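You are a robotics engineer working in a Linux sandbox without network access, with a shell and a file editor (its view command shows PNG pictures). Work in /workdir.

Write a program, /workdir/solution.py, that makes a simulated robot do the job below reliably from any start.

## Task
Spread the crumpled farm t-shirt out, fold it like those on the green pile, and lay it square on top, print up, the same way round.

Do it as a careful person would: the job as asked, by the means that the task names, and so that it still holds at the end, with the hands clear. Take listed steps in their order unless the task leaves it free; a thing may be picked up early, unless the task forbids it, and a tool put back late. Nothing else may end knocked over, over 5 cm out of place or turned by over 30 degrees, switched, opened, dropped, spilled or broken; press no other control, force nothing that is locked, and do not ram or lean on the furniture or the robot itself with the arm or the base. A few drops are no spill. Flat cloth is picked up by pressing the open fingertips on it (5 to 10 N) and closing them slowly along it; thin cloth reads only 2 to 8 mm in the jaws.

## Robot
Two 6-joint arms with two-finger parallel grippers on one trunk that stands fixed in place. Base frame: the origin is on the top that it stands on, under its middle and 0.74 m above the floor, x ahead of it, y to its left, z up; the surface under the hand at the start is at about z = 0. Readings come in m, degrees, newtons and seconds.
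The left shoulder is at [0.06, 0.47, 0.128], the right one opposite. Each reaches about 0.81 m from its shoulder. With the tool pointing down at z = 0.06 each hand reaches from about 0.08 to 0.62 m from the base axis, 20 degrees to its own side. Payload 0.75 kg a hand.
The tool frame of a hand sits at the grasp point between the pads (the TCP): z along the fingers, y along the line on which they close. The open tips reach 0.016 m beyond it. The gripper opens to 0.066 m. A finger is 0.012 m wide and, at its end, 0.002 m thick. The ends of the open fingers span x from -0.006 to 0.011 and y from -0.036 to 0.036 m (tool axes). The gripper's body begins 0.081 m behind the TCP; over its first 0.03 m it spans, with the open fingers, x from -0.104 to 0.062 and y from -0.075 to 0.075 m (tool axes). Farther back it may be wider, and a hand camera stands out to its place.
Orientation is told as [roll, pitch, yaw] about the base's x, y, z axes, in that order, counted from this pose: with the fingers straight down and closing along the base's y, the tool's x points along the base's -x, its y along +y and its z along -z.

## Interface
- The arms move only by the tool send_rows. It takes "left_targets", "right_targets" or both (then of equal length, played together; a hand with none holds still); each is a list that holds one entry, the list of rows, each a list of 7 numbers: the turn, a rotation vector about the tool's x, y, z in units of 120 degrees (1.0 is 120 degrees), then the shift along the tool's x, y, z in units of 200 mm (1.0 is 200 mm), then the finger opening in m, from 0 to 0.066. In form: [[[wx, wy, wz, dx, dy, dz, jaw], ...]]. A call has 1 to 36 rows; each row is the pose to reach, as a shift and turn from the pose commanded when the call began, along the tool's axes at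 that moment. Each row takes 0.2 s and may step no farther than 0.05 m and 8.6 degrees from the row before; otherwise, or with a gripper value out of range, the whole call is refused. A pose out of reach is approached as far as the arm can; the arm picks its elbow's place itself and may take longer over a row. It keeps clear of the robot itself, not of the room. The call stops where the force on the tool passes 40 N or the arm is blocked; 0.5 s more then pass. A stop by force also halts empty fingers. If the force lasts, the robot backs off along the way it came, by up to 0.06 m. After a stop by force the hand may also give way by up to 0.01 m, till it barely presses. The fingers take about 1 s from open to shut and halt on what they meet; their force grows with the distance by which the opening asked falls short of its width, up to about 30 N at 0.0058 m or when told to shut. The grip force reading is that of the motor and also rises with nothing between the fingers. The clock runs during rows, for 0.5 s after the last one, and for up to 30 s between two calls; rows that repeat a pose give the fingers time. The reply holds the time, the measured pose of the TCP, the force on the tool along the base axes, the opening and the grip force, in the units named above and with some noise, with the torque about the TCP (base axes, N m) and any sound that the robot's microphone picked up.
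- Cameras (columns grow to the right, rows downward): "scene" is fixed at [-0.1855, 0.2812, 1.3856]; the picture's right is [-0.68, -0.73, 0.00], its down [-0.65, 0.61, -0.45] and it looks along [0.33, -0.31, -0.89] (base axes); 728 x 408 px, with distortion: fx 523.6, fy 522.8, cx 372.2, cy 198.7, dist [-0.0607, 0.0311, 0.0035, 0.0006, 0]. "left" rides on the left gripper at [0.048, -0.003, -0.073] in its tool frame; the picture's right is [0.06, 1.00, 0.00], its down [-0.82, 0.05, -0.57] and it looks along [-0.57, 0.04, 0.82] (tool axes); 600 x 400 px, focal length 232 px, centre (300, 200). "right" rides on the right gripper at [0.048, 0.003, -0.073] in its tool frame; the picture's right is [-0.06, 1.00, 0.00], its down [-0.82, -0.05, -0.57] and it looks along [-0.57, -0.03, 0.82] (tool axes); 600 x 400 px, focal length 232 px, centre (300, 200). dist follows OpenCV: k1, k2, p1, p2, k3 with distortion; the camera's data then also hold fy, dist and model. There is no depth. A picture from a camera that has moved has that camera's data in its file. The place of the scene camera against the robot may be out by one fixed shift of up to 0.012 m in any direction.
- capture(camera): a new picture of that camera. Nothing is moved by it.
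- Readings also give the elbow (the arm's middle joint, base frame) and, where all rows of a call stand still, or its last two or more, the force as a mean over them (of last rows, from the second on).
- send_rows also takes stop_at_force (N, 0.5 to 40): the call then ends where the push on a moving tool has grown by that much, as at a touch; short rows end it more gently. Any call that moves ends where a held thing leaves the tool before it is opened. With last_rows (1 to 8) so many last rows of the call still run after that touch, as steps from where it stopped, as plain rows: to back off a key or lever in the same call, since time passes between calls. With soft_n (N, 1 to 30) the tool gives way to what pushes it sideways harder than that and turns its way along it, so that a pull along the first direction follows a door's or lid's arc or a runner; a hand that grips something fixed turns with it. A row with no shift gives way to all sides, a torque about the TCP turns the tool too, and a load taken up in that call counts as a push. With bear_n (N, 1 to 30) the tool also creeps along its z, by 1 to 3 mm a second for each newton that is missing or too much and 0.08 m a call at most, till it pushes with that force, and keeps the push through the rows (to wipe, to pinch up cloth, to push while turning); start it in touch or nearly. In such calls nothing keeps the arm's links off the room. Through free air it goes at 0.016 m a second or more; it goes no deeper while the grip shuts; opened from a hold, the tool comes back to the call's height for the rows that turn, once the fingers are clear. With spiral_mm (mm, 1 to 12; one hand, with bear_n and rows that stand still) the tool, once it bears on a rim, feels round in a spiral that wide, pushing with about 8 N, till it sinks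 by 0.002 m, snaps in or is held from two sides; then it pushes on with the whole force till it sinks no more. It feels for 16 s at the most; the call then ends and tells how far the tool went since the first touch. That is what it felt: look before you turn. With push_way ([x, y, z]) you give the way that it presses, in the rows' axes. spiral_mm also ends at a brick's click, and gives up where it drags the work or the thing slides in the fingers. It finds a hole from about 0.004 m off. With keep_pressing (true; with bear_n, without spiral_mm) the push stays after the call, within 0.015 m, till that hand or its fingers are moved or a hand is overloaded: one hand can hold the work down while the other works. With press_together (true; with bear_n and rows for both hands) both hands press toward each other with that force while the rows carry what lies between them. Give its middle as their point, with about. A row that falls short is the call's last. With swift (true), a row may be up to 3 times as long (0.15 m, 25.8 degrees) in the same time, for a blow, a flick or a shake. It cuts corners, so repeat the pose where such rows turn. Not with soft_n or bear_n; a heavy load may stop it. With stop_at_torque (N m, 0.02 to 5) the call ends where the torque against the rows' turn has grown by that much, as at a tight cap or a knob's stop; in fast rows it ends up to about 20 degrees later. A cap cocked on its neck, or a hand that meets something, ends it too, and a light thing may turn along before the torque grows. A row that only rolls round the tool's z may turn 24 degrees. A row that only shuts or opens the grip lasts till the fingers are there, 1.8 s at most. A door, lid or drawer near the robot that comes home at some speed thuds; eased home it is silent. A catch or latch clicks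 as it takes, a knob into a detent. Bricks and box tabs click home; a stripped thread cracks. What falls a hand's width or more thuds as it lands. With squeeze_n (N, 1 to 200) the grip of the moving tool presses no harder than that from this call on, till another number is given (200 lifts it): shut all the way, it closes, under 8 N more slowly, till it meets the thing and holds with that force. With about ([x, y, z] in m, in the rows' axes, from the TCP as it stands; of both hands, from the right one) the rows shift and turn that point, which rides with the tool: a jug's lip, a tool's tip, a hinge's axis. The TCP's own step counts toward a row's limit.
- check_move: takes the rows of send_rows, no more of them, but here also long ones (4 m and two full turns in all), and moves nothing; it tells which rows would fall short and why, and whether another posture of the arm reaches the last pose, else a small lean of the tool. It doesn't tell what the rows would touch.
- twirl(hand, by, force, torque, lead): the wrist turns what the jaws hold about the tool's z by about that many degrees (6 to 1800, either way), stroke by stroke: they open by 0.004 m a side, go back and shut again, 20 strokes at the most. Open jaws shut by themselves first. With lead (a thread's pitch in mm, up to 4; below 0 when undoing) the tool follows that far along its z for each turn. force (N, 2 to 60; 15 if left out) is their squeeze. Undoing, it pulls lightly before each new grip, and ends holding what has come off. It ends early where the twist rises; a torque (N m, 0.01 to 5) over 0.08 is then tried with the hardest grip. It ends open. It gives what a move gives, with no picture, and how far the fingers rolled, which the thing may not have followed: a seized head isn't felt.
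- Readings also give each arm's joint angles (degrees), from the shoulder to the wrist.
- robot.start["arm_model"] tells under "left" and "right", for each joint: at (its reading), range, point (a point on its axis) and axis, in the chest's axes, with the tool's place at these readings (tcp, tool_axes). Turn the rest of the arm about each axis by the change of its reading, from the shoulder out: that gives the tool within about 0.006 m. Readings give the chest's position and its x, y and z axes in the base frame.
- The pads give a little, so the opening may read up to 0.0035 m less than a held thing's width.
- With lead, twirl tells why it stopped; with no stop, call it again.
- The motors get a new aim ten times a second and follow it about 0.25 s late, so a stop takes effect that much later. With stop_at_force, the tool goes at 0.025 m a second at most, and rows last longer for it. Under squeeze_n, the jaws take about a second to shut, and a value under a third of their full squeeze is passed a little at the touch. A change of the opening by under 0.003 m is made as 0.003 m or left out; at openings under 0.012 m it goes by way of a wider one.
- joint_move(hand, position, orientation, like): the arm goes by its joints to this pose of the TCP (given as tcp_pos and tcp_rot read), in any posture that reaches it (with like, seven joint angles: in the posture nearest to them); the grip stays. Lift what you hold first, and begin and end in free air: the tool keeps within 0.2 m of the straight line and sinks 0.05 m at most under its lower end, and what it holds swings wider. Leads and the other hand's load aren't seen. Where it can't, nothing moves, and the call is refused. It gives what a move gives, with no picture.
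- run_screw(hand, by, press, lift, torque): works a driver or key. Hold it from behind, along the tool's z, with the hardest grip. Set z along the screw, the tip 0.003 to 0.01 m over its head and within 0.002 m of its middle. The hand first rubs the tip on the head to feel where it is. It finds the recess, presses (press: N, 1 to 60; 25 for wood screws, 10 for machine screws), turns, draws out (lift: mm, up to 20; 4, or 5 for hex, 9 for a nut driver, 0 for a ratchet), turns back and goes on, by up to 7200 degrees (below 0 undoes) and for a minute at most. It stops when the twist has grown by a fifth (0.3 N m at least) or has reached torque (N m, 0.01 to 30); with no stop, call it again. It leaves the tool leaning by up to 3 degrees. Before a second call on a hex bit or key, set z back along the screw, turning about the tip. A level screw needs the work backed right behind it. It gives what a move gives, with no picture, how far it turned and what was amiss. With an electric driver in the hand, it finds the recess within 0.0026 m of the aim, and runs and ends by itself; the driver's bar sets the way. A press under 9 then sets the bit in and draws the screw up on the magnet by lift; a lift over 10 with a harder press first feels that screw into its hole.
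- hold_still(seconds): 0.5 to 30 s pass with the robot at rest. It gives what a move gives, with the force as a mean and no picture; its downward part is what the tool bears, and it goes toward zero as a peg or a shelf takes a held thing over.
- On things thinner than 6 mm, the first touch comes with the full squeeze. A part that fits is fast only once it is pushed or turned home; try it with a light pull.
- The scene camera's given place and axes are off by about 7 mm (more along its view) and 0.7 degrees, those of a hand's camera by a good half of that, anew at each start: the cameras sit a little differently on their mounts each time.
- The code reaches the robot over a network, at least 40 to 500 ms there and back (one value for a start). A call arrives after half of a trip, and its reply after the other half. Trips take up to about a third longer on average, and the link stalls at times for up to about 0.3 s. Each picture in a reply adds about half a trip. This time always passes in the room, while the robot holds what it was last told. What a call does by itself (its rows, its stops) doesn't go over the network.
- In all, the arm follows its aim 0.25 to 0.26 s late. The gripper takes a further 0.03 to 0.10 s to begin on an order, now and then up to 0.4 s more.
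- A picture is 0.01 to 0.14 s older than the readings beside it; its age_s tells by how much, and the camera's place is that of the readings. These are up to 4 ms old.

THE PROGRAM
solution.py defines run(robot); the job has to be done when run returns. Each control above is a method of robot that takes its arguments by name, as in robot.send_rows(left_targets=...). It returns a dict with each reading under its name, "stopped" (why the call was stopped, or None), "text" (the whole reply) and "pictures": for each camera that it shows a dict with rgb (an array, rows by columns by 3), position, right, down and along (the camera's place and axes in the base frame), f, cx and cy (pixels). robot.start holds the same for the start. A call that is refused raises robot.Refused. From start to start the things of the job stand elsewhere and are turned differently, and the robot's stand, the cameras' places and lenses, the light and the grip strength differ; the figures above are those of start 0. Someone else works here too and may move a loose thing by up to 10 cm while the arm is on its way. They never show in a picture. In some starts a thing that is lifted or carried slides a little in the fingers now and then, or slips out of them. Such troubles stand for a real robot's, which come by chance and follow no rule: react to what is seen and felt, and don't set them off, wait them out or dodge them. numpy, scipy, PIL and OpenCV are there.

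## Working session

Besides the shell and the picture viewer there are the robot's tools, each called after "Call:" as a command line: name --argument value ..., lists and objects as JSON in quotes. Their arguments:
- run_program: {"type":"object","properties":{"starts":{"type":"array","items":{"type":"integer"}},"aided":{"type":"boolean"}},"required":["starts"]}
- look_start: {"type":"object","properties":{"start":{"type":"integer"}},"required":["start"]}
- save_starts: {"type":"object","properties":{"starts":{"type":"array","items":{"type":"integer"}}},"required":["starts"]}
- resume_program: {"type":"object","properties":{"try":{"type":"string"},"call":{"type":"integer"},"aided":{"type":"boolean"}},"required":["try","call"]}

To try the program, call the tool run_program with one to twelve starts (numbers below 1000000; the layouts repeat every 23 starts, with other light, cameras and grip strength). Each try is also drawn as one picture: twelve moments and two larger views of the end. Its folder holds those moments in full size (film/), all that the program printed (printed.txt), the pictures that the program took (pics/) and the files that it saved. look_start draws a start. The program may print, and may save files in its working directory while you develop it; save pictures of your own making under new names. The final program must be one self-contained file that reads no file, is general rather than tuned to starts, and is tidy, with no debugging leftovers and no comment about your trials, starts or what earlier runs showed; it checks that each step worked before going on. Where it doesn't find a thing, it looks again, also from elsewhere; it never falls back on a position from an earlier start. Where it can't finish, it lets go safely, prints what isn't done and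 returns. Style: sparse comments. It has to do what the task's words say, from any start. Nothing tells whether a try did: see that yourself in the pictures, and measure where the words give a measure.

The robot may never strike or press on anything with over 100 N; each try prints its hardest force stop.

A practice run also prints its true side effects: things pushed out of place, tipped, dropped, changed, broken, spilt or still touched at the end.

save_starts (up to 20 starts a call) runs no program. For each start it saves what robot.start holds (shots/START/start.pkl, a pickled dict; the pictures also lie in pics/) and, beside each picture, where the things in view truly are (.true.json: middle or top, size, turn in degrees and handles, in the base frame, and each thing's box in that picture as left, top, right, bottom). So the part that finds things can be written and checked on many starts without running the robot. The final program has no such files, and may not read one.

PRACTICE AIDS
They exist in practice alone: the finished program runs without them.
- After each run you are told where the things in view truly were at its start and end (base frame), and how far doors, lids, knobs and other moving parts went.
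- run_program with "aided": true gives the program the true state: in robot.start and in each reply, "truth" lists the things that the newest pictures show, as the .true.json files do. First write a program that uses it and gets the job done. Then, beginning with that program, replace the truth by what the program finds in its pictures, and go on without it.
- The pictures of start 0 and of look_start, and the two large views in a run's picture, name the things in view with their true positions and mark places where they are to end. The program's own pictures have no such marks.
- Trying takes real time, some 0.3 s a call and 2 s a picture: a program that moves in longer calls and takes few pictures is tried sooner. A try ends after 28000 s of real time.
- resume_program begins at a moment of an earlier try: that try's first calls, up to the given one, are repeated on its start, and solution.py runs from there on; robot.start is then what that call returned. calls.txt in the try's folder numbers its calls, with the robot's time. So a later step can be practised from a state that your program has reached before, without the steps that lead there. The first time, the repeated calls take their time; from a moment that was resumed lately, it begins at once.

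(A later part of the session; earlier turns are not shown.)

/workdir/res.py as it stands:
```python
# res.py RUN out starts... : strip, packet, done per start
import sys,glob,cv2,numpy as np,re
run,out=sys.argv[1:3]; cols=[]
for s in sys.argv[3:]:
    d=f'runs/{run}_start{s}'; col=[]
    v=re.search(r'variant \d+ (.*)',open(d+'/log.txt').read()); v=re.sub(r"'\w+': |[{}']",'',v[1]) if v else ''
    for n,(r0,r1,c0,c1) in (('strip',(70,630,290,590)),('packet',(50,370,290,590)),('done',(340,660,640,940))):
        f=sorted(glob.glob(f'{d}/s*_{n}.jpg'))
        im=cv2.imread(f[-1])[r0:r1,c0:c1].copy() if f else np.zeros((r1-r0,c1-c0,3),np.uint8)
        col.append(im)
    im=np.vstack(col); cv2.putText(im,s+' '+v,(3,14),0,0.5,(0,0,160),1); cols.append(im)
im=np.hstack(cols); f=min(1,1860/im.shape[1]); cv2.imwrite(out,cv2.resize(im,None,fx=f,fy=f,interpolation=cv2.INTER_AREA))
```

Call:
run_program --starts '[0,1,2,3,4,5,6,9,10,13,17,24]' --aided true

```text
start 0: the program ran to its end; ended at 314 s after 163 calls; force stops 0; side effects: none; picture: runs/017_start0/film.png
truly, at the start (base frame, m): green farm t-shirt middle [0.224, 0.186, 0.036], its own corners (two of the hem, then the upper outer ends) [[0.203, 0.164, 0.002], [0.225, 0.214, 0.002], [0.215, 0.273, 0.001], [0.266, 0.142, 0.001]], the middle of its top edge [0.216, 0.228, 0.056], 17% lying open; castings tin middle [0.552, -0.46, 0.37], turned -82.0 degrees; castings tin middle [0.544, -0.388, 0.37], turned -83.0 degrees; castings tin middle [0.551, -0.316, 0.37], turned -94.0 degrees; castings tin middle [0.545, -0.244, 0.37], turned -99.0 degrees; worm tea bottle middle [0.548, 0.14, 0.395], turned -90.0 degrees; castings tin middle [0.551, -0.172, 0.37], turned -91.0 degrees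; folded green t-shirt middle [0.153, -0.233, 0.031], turned -89.0 degrees; folded green t-shirt middle [0.151, -0.23, 0.01], turned -91.0 degrees; worm tea bottle middle [0.549, 0.08, 0.395], turned -99.0 degrees
truly, at the end (base frame, m): green farm t-shirt middle [0.136, -0.242, 0.053], its own corners (two of the hem, then the upper outer ends) [[0.194, -0.279, 0.045], [0.184, -0.364, 0.005], [0.171, -0.247, 0.061], [0.164, -0.212, 0.062]], the middle of its top edge [0.26, -0.228, 0.043], 33% lying open; castings tin middle [0.552, -0.46, 0.37], turned -82.0 degrees; castings tin middle [0.544, -0.388, 0.37], turned -83.0 degrees; folded green t-shirt middle [0.153, -0.233, 0.031], turned -89.0 degrees; castings tin middle [0.551, -0.316, 0.37], turned -94.0 degrees; folded green t-shirt middle [0.151, -0.23, 0.01], turned -91.0 degrees; castings tin middle [0.545, -0.244, 0.37], turned -99.0 degrees; castings tin middle [0.551, -0.172, 0.37], turned -91.0 degrees

start 1: the program ran to its end; ended at 116 s after 82 calls; force stops 0; side effects: none; picture: runs/017_start1/film.png
truly, at the start (base frame, m): green farm t-shirt middle [0.152, 0.222, 0.036], its own corners (two of the hem, then the upper outer ends) [[0.139, 0.194, 0.002], [0.144, 0.249, 0.002], [0.115, 0.302, 0.001], [0.206, 0.195, 0.001]], the middle of its top edge [0.131, 0.26, 0.056], 17% lying open; castings tin middle [0.552, -0.46, 0.37], turned -82.0 degrees; castings tin middle [0.544, -0.388, 0.37], turned -83.0 degrees; castings tin middle [0.551, -0.316, 0.37], turned -94.0 degrees; castings tin middle [0.545, -0.244, 0.37], turned -99.0 degrees; castings tin middle [0.551, -0.172, 0.37], turned -91.0 degrees; worm tea bottle middle [0.547, 0.02, 0.395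], turned -95.0 degrees; folded green t-shirt middle [0.153, -0.233, 0.031], turned -89.0 degrees; folded green t-shirt middle [0.151, -0.23, 0.01], turned -91.0 degrees; worm tea bottle middle [0.55, -0.04, 0.395], turned -84.0 degrees; worm tea bottle middle [0.546, -0.1, 0.395], turned -82.0 degrees
truly, at the end (base frame, m): green farm t-shirt middle [0.381, 0.076, 0.009], its own corners (two of the hem, then the upper outer ends) [[0.205, 0.295, 0.002], [0.164, -0.024, 0.004], [0.467, -0.062, 0.027], [0.508, 0.182, 0.012]], the middle of its top edge [0.443, -0.013, 0.023], 64% lying open; castings tin middle [0.552, -0.46, 0.37], turned -82.0 degrees; castings tin middle [0.544, -0.388, 0.37], turned -83.0 degrees; folded green t-shirt middle [0.153, -0.233, 0.031], turned -89.0 degrees; castings tin middle [0.551, -0.316, 0.37], turned -94.0 degrees; folded green t-shirt middle [0.151, -0.23, 0.01], turned -91.0 degrees; castings tin middle [0.545, -0.244, 0.37], turned -99.0 degrees; castings tin middle [0.551, -0.172, 0.37], turned -91.0 degrees

start 2: the program ran to its end; ended at 281 s after 145 calls; force stops 0; side effects: none; picture: runs/017_start2/film.png
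truly, at the start (base frame, m): green farm t-shirt middle [0.21, 0.228, 0.036], its own corners (two of the hem, then the upper outer ends) [[0.186, 0.21, 0.002], [0.216, 0.257, 0.002], [0.215, 0.317, 0.001], [0.245, 0.179, 0.001]], the middle of its top edge [0.209, 0.272, 0.056], 17% lying open; castings tin middle [0.594, -0.388, 0.37], turned -83.0 degrees; folded green t-shirt middle [0.203, -0.233, 0.031], turned -89.0 degrees; folded green t-shirt middle [0.201, -0.23, 0.01], turned -91.0 degrees; worm tea bottle middle [0.598, 0.14, 0.395], turned -90.0 degrees
truly, at the end (base frame, m): green farm t-shirt middle [0.195, -0.237, 0.058], its own corners (two of the hem, then the upper outer ends) [[0.288, -0.192, 0.064], [0.276, -0.299, 0.058], [0.233, -0.197, 0.067], [0.224, -0.266, 0.059]], the middle of its top edge [0.297, -0.264, 0.053], 24% lying open; folded green t-shirt middle [0.203, -0.232, 0.031], turned -89.0 degrees; folded green t-shirt middle [0.201, -0.229, 0.01], turned -92.0 degrees; castings tin middle [0.594, -0.388, 0.37], turned -83.0 degrees

start 3: the program ran to its end; ended at 391 s after 196 calls; force stops 0; side effects: none; picture: runs/017_start3/film.png
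truly, at the start (base frame, m): green farm t-shirt middle [0.229, 0.204, 0.036], its own corners (two of the hem, then the upper outer ends) [[0.208, 0.182, 0.002], [0.231, 0.232, 0.002], [0.22, 0.291, 0.001], [0.271, 0.16, 0.001]], the middle of its top edge [0.221, 0.246, 0.056], 17% lying open; worm tea bottle middle [0.548, 0.14, 0.395], turned -90.0 degrees; castings tin middle [0.545, -0.244, 0.37], turned -99.0 degrees; worm tea bottle middle [0.549, 0.08, 0.395], turned -99.0 degrees; castings tin middle [0.551, -0.172, 0.37], turned -91.0 degrees; folded green t-shirt middle [0.153, -0.233, 0.031], turned -89.0 degrees; folded green t-shirt middle [0.151, -0.23, 0.01], turned -91.0 degrees; worm tea bottle middle [0.547, 0.02, 0.395], turned -95.0 degrees
truly, at the end (base frame, m): green farm t-shirt middle [0.134, -0.226, 0.059], its own corners (two of the hem, then the upper outer ends) [[0.221, -0.219, 0.053], [0.191, -0.29, 0.059], [0.181, -0.202, 0.06], [0.172, -0.15, 0.049]], the middle of its top edge [0.252, -0.201, 0.043], 25% lying open; folded green t-shirt middle [0.153, -0.233, 0.031], turned -89.0 degrees; folded green t-shirt middle [0.151, -0.23, 0.01], turned -91.0 degrees; castings tin middle [0.545, -0.244, 0.37], turned -99.0 degrees; castings tin middle [0.551, -0.172, 0.37], turned -91.0 degrees

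start 4: the program ran to its end; ended at 286 s after 152 calls; force stops 0; side effects: none; picture: runs/017_start4/film.png
truly, at the start (base frame, m): green farm t-shirt middle [0.274, 0.243, 0.036], its own corners (two of the hem, then the upper outer ends) [[0.255, 0.22, 0.002], [0.273, 0.272, 0.002], [0.257, 0.33, 0.001], [0.32, 0.204, 0.001]], the middle of its top edge [0.262, 0.285, 0.056], 18% lying open; castings tin middle [0.602, -0.46, 0.37], turned -82.0 degrees; castings tin middle [0.594, -0.388, 0.37], turned -83.0 degrees; castings tin middle [0.601, -0.316, 0.37], turned -94.0 degrees; castings tin middle [0.595, -0.244, 0.37], turned -99.0 degrees; folded green t-shirt middle [0.203, -0.233, 0.031], turned -89.0 degrees; folded green t-shirt middle [0.201, -0.23, 0.01], turned -91.0 degrees; castings tin middle [0.601, -0.172, 0.37], turned -91.0 degrees; worm tea bottle middle [0.597, 0.02, 0.395], turned -95.0 degrees
truly, at the end (base frame, m): green farm t-shirt middle [0.178, -0.232, 0.059], its own corners (two of the hem, then the upper outer ends) [[0.273, -0.202, 0.051], [0.237, -0.306, 0.051], [0.197, -0.211, 0.079], [0.183, -0.24, 0.05]], the middle of its top edge [0.305, -0.247, 0.043], 25% lying open; folded green t-shirt middle [0.199, -0.228, 0.031], turned -91.0 degrees; folded green t-shirt middle [0.198, -0.228, 0.01], turned -94.0 degrees; castings tin middle [0.594, -0.388, 0.37], turned -83.0 degrees; castings tin middle [0.602, -0.46, 0.37], turned -82.0 degrees; castings tin middle [0.601, -0.316, 0.37], turned -94.0 degrees; castings tin middle [0.595, -0.244, 0.37], turned -99.0 degrees; castings tin middle [0.601, -0.172, 0.37], turned -91.0 degrees

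start 5: the program ran to its end; ended at 311 s after 165 calls; force stops 0; side effects: none; picture: runs/017_start5/film.png
truly, at the start (base frame, m): green farm t-shirt middle [0.151, 0.211, 0.036], its own corners (two of the hem, then the upper outer ends) [[0.136, 0.185, 0.002], [0.146, 0.239, 0.002], [0.122, 0.294, 0.001], [0.203, 0.179, 0.001]], the middle of its top edge [0.133, 0.25, 0.056], 17% lying open; castings tin middle [0.552, -0.46, 0.37], turned -82.0 degrees; castings tin middle [0.544, -0.388, 0.37], turned -83.0 degrees; castings tin middle [0.551, -0.316, 0.37], turned -94.0 degrees; worm tea bottle middle [0.548, 0.14, 0.395], turned -90.0 degrees; castings tin middle [0.545, -0.244, 0.37], turned -99.0 degrees; worm tea bottle middle [0.549, 0.08, 0.395], turned -99.0 degrees; castings tin middle [0.551, -0.172, 0.37], turned -91.0 degrees; folded green t-shirt middle [0.153, -0.233, 0.031], turned -89.0 degrees; folded green t-shirt middle [0.151, -0.23, 0.01], turned -91.0 degrees; worm tea bottle middle [0.547, 0.02, 0.395], turned -95.0 degrees; worm tea bottle middle [0.546, -0.1, 0.395], turned -82.0 degrees
truly, at the end (base frame, m): green farm t-shirt middle [0.148, -0.242, 0.056], its own corners (two of the hem, then the upper outer ends) [[0.248, -0.2, 0.06], [0.248, -0.319, 0.049], [0.186, -0.186, 0.064], [0.136, -0.257, 0.046]], the middle of its top edge [0.254, -0.263, 0.052], 25% lying open; castings tin middle [0.544, -0.388, 0.37], turned -83.0 degrees; castings tin middle [0.552, -0.46, 0.37], turned -82.0 degrees; folded green t-shirt middle [0.14, -0.233, 0.031], turned -90.0 degrees; folded green t-shirt middle [0.148, -0.23, 0.01], turned -92.0 degrees; castings tin middle [0.551, -0.316, 0.37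], turned -94.0 degrees; castings tin middle [0.545, -0.244, 0.37], turned -99.0 degrees; castings tin middle [0.551, -0.172, 0.37], turned -91.0 degrees

start 6: the program ran to its end; ended at 278 s after 147 calls; force stops 0; side effects: none; picture: runs/017_start6/film.png
truly, at the start (base frame, m): green farm t-shirt middle [0.189, 0.205, 0.036], its own corners (two of the hem, then the upper outer ends) [[0.182, 0.176, 0.002], [0.177, 0.231, 0.002], [0.138, 0.277, 0.001], [0.248, 0.189, 0.001]], the middle of its top edge [0.161, 0.238, 0.056], 17% lying open; castings tin middle [0.552, -0.46, 0.37], turned -82.0 degrees; castings tin middle [0.544, -0.388, 0.37], turned -83.0 degrees; castings tin middle [0.551, -0.316, 0.37], turned -94.0 degrees; worm tea bottle middle [0.548, 0.14, 0.395], turned -90.0 degrees; castings tin middle [0.545, -0.244, 0.37], turned -99.0 degrees; worm tea bottle middle [0.549, 0.08, 0.395], turned -99.0 degrees; castings tin middle [0.551, -0.172, 0.37], turned -91.0 degrees; folded green t-shirt middle [0.153, -0.233, 0.031], turned -89.0 degrees; worm tea bottle middle [0.547, 0.02, 0.395], turned -95.0 degrees; folded green t-shirt middle [0.151, -0.23, 0.01], turned -91.0 degrees; worm tea bottle middle [0.546, -0.1, 0.395], turned -82.0 degrees
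truly, at the end (base frame, m): green farm t-shirt middle [0.131, -0.226, 0.057], its own corners (two of the hem, then the upper outer ends) [[0.201, -0.18, 0.049], [0.203, -0.261, 0.051], [0.183, -0.165, 0.059], [0.177, -0.144, 0.05]], the middle of its top edge [0.252, -0.241, 0.043], 26% lying open; castings tin middle [0.552, -0.46, 0.37], turned -82.0 degrees; castings tin middle [0.544, -0.388, 0.37], turned -83.0 degrees; folded green t-shirt middle [0.152, -0.233, 0.031], turned -89.0 degrees; castings tin middle [0.551, -0.316, 0.37], turned -94.0 degrees; folded green t-shirt middle [0.151, -0.23, 0.01], turned -92.0 degrees; castings tin middle [0.545, -0.244, 0.37], turned -99.0 degrees; castings tin middle [0.551, -0.172, 0.37], turned -91.0 degrees

start 9: the program ran to its end; ended at 351 s after 182 calls; force stops 0; side effects: none; picture: runs/017_start9/film.png
truly, at the start (base frame, m): green farm t-shirt middle [0.2, 0.182, 0.036], its own corners (two of the hem, then the upper outer ends) [[0.184, 0.157, 0.002], [0.196, 0.211, 0.002], [0.173, 0.266, 0.001], [0.251, 0.149, 0.001]], the middle of its top edge [0.183, 0.223, 0.056], 18% lying open; castings tin middle [0.552, -0.46, 0.37], turned -82.0 degrees; castings tin middle [0.544, -0.388, 0.37], turned -83.0 degrees; castings tin middle [0.551, -0.316, 0.37], turned -94.0 degrees; castings tin middle [0.545, -0.244, 0.37], turned -99.0 degrees; worm tea bottle middle [0.548, 0.14, 0.395], turned -90.0 degrees; castings tin middle [0.551, -0.172, 0.37], turned -91.0 degrees; worm tea bottle middle [0.549, 0.08, 0.395], turned -99.0 degrees; folded green t-shirt middle [0.153, -0.233, 0.031], turned -89.0 degrees; folded green t-shirt middle [0.151, -0.23, 0.01],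 turned -91.0 degrees; worm tea bottle middle [0.546, -0.1, 0.395], turned -82.0 degrees
truly, at the end (base frame, m): green farm t-shirt middle [0.13, -0.232, 0.057], its own corners (two of the hem, then the upper outer ends) [[0.23, -0.239, 0.057], [0.181, -0.311, 0.047], [0.163, -0.183, 0.062], [0.125, -0.249, 0.048]], the middle of its top edge [0.252, -0.243, 0.054], 27% lying open; castings tin middle [0.552, -0.46, 0.37], turned -82.0 degrees; castings tin middle [0.544, -0.388, 0.37], turned -83.0 degrees; folded green t-shirt middle [0.152, -0.233, 0.031], turned -89.0 degrees; castings tin middle [0.551, -0.316, 0.37], turned -94.0 degrees; folded green t-shirt middle [0.151, -0.23, 0.01], turned -91.0 degrees; castings tin middle [0.545, -0.244, 0.37], turned -99.0 degrees; castings tin middle [0.551, -0.172, 0.37], turned -91.0 degrees

start 10: the program ran to its end; ended at 272 s after 144 calls; force stops 0; side effects: none; picture: runs/017_start10/film.png
truly, at the start (base frame, m): green farm t-shirt middle [0.157, 0.212, 0.036], its own corners (two of the hem, then the upper outer ends) [[0.151, 0.182, 0.002], [0.143, 0.237, 0.002], [0.102, 0.28, 0.001], [0.216, 0.199, 0.001]], the middle of its top edge [0.127, 0.243, 0.056], 17% lying open; castings tin middle [0.552, -0.46, 0.37], turned -82.0 degrees; castings tin middle [0.544, -0.388, 0.37], turned -83.0 degrees; castings tin middle [0.551, -0.316, 0.37], turned -94.0 degrees; castings tin middle [0.545, -0.244, 0.37], turned -99.0 degrees; castings tin middle [0.551, -0.172, 0.37], turned -91.0 degrees; folded green t-shirt middle [0.153, -0.233, 0.031], turned -89.0 degrees; folded green t-shirt middle [0.151, -0.23, 0.01], turned -91.0 degrees; worm tea bottle middle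 [0.548, 0.14, 0.395], turned -90.0 degrees
truly, at the end (base frame, m): green farm t-shirt middle [0.143, -0.253, 0.053], its own corners (two of the hem, then the upper outer ends) [[0.239, -0.252, 0.046], [0.23, -0.321, 0.05], [0.158, -0.193, 0.064], [0.153, -0.249, 0.048]], the middle of its top edge [0.249, -0.243, 0.06], 28% lying open; castings tin middle [0.552, -0.46, 0.37], turned -82.0 degrees; castings tin middle [0.544, -0.388, 0.37], turned -83.0 degrees; folded green t-shirt middle [0.15, -0.227, 0.031], turned -92.0 degrees; castings tin middle [0.551, -0.316, 0.37], turned -94.0 degrees; folded green t-shirt middle [0.148, -0.228, 0.01], turned -95.0 degrees; castings tin middle [0.545, -0.244, 0.37], turned -99.0 degrees; castings tin middle [0.551, -0.172, 0.37], turned -91.0 degrees

start 13: the program ran to its end; ended at 314 s after 159 calls; force stops 0; side effects: none; picture: runs/017_start13/film.png
truly, at the start (base frame, m): green farm t-shirt middle [0.206, 0.208, 0.036], its own corners (two of the hem, then the upper outer ends) [[0.192, 0.181, 0.002], [0.199, 0.236, 0.002], [0.172, 0.29, 0.001], [0.259, 0.179, 0.001]], the middle of its top edge [0.186, 0.247, 0.056], 17% lying open; castings tin middle [0.552, -0.46, 0.37], turned -82.0 degrees; castings tin middle [0.544, -0.388, 0.37], turned -83.0 degrees; castings tin middle [0.551, -0.316, 0.37], turned -94.0 degrees; castings tin middle [0.545, -0.244, 0.37], turned -99.0 degrees; castings tin middle [0.551, -0.172, 0.37], turned -91.0 degrees; folded green t-shirt middle [0.153, -0.233, 0.031], turned -89.0 degrees; folded green t-shirt middle [0.151, -0.23, 0.01], turned -91.0 degrees; worm tea bottle middle [0.55, -0.04, 0.395], turned -84.0 degrees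; worm tea bottle middle [0.546, -0.1, 0.395], turned -82.0 degrees
truly, at the end (base frame, m): green farm t-shirt middle [0.124, -0.251, 0.057], its own corners (two of the hem, then the upper outer ends) [[0.211, -0.246, 0.055], [0.188, -0.295, 0.049], [0.174, -0.196, 0.054], [0.133, -0.261, 0.06]], the middle of its top edge [0.23, -0.248, 0.044], 25% lying open; castings tin middle [0.552, -0.46, 0.37], turned -82.0 degrees; castings tin middle [0.544, -0.388, 0.37], turned -83.0 degrees; folded green t-shirt middle [0.146, -0.229, 0.031], turned -97.0 degrees; castings tin middle [0.551, -0.316, 0.37], turned -94.0 degrees; folded green t-shirt middle [0.15, -0.23, 0.01], turned -92.0 degrees; castings tin middle [0.545, -0.244, 0.37], turned -99.0 degrees; castings tin middle [0.551, -0.172, 0.37], turned -91.0 degrees

start 17: the program ran to its end; ended at 354 s after 161 calls; force stops 0; side effects: none; picture: runs/017_start17/film.png
truly, at the start (base frame, m): green farm t-shirt middle [0.225, 0.185, 0.036], its own corners (two of the hem, then the upper outer ends) [[0.211, 0.158, 0.002], [0.218, 0.213, 0.002], [0.19, 0.266, 0.001], [0.279, 0.157, 0.001]], the middle of its top edge [0.204, 0.224, 0.056], 18% lying open; worm tea bottle middle [0.548, 0.14, 0.395], turned -90.0 degrees; worm tea bottle middle [0.549, 0.08, 0.395], turned -99.0 degrees; folded green t-shirt middle [0.153, -0.233, 0.031], turned -89.0 degrees; folded green t-shirt middle [0.151, -0.23, 0.01], turned -91.0 degrees; worm tea bottle middle [0.547, 0.02, 0.395], turned -95.0 degrees; worm tea bottle middle [0.546, -0.1, 0.395], turned -82.0 degrees
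truly, at the end (base frame, m): green farm t-shirt middle [0.145, -0.229, 0.055], its own corners (two of the hem, then the upper outer ends) [[0.232, -0.165, 0.058], [0.232, -0.314, 0.05], [0.169, -0.193, 0.067], [0.148, -0.241, 0.046]], the middle of its top edge [0.26, -0.221, 0.044], 27% lying open; folded green t-shirt middle [0.149, -0.233, 0.031], turned -88.0 degrees; folded green t-shirt middle [0.151, -0.23, 0.01], turned -91.0 degrees

start 24: the program ran to its end; ended at 280 s after 145 calls; force stops 0; side effects: none; picture: runs/017_start24/film.png
truly, at the start (base frame, m): green farm t-shirt middle [0.152, 0.222, 0.036], its own corners (two of the hem, then the upper outer ends) [[0.139, 0.194, 0.002], [0.144, 0.249, 0.002], [0.115, 0.302, 0.001], [0.206, 0.195, 0.001]], the middle of its top edge [0.131, 0.26, 0.056], 17% lying open; castings tin middle [0.552, -0.46, 0.37], turned -82.0 degrees; castings tin middle [0.544, -0.388, 0.37], turned -83.0 degrees; castings tin middle [0.551, -0.316, 0.37], turned -94.0 degrees; castings tin middle [0.545, -0.244, 0.37], turned -99.0 degrees; worm tea bottle middle [0.548, 0.14, 0.395], turned -90.0 degrees; castings tin middle [0.551, -0.172, 0.37], turned -91.0 degrees; folded green t-shirt middle [0.153, -0.233, 0.031], turned -89.0 degrees; folded green t-shirt middle [0.151, -0.23, 0.01], turned -91.0 degrees; worm tea bottle middle [0.549, 0.08, 0.395], turned -99.0 degrees; worm tea bottle middle [0.546, -0.1, 0.395], turned -82.0 degrees
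truly, at the end (base frame, m): green farm t-shirt middle [0.446, 0.126, 0.02], its own corners (two of the hem, then the upper outer ends) [[0.52, 0.237, 0.014], [0.531, 0.146, 0.01], [0.459, 0.165, 0.025], [0.41, 0.106, 0.019]], the middle of its top edge [0.529, 0.125, 0.015], 20% lying open; castings tin middle [0.552, -0.46, 0.37], turned -82.0 degrees; castings tin middle [0.544, -0.388, 0.37], turned -83.0 degrees; folded green t-shirt middle [0.153, -0.233, 0.031], turned -89.0 degrees; castings tin middle [0.551, -0.316, 0.37], turned -94.0 degrees; folded green t-shirt middle [0.151, -0.23, 0.01], turned -91.0 degrees; castings tin middle [0.545, -0.244, 0.37], turned -99.0 degrees; castings tin middle [0.551, -0.172, 0.37], turned -91.0 degrees
```

```bash
cd /workdir; sed -i "s/(('strip',(70,630,290,590)),('packet',(50,370,290,590)),('done',(340,660,640,940)))/(('strip',(70,630,290,590)),('packet',(50,370,290,590)),('end',(320,660,640,940)))/" res.py; python3 res.py 017 v/a.jpg 0 3 6 13 24 4;  python3 res.py 017 v/b.jpg 10 17 2 5 9; grep -H "^variant" runs/017_start*/log.txt | cut -c10-80 | tr '\n' ' '; grep -H "^trouble" runs/017_start*/log.txt | cut -c10-140
```

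```text
start0/log.txt:variant 0 {'top': 0.19, 'half': 0.076, 'high': 0.13} start1/log.txt:variant 1 {'top': 0.12, 'half': 0.076, 'high': 0.13} start10/log.txt:variant 8 {'top': 0.085, 'half': 0.076, 'high': 0.13} start13/log.txt:variant 9 {'top': 0.19, 'half': 0.07, 'high': 0.13} start17/log.txt:variant 10 {'top': 0.12, 'half': 0.07, 'high': 0.13} start2/log.txt:variant 2 {'top': 0.085, 'half': 0.076, 'high': 0.13} start24/log.txt:variant 11 {'top': 0.085, 'half': 0.07, 'high': 0.13} start3/log.txt:variant 3 {'top': 0.19, 'half': 0.07, 'high': 0.13} start4/log.txt:variant 4 {'top': 0.12, 'half': 0.07, 'high': 0.13} start5/log.txt:variant 5 {'top': 0.085, 'half': 0.07, 'high': 0.13} start6/log.txt:variant 6 {'top': 0.19, 'half': 0.076, 'high': 0.13} start9/log.txt:variant 7 {'top': 0.12, 'half': 0.076, 'high': 0.13} start1/log.txt:trouble the cloth is out of reach
start1/log.txt:trouble the cloth is out of reach
start1/log.txt:trouble the cloth is out of reach
start1/log.txt:trouble the cloth is out of reach
start1/log.txt:trouble the cloth is out of reach
start1/log.txt:trouble the cloth is out of reach
start24/log.txt:trouble the shirt is not folded print up
```

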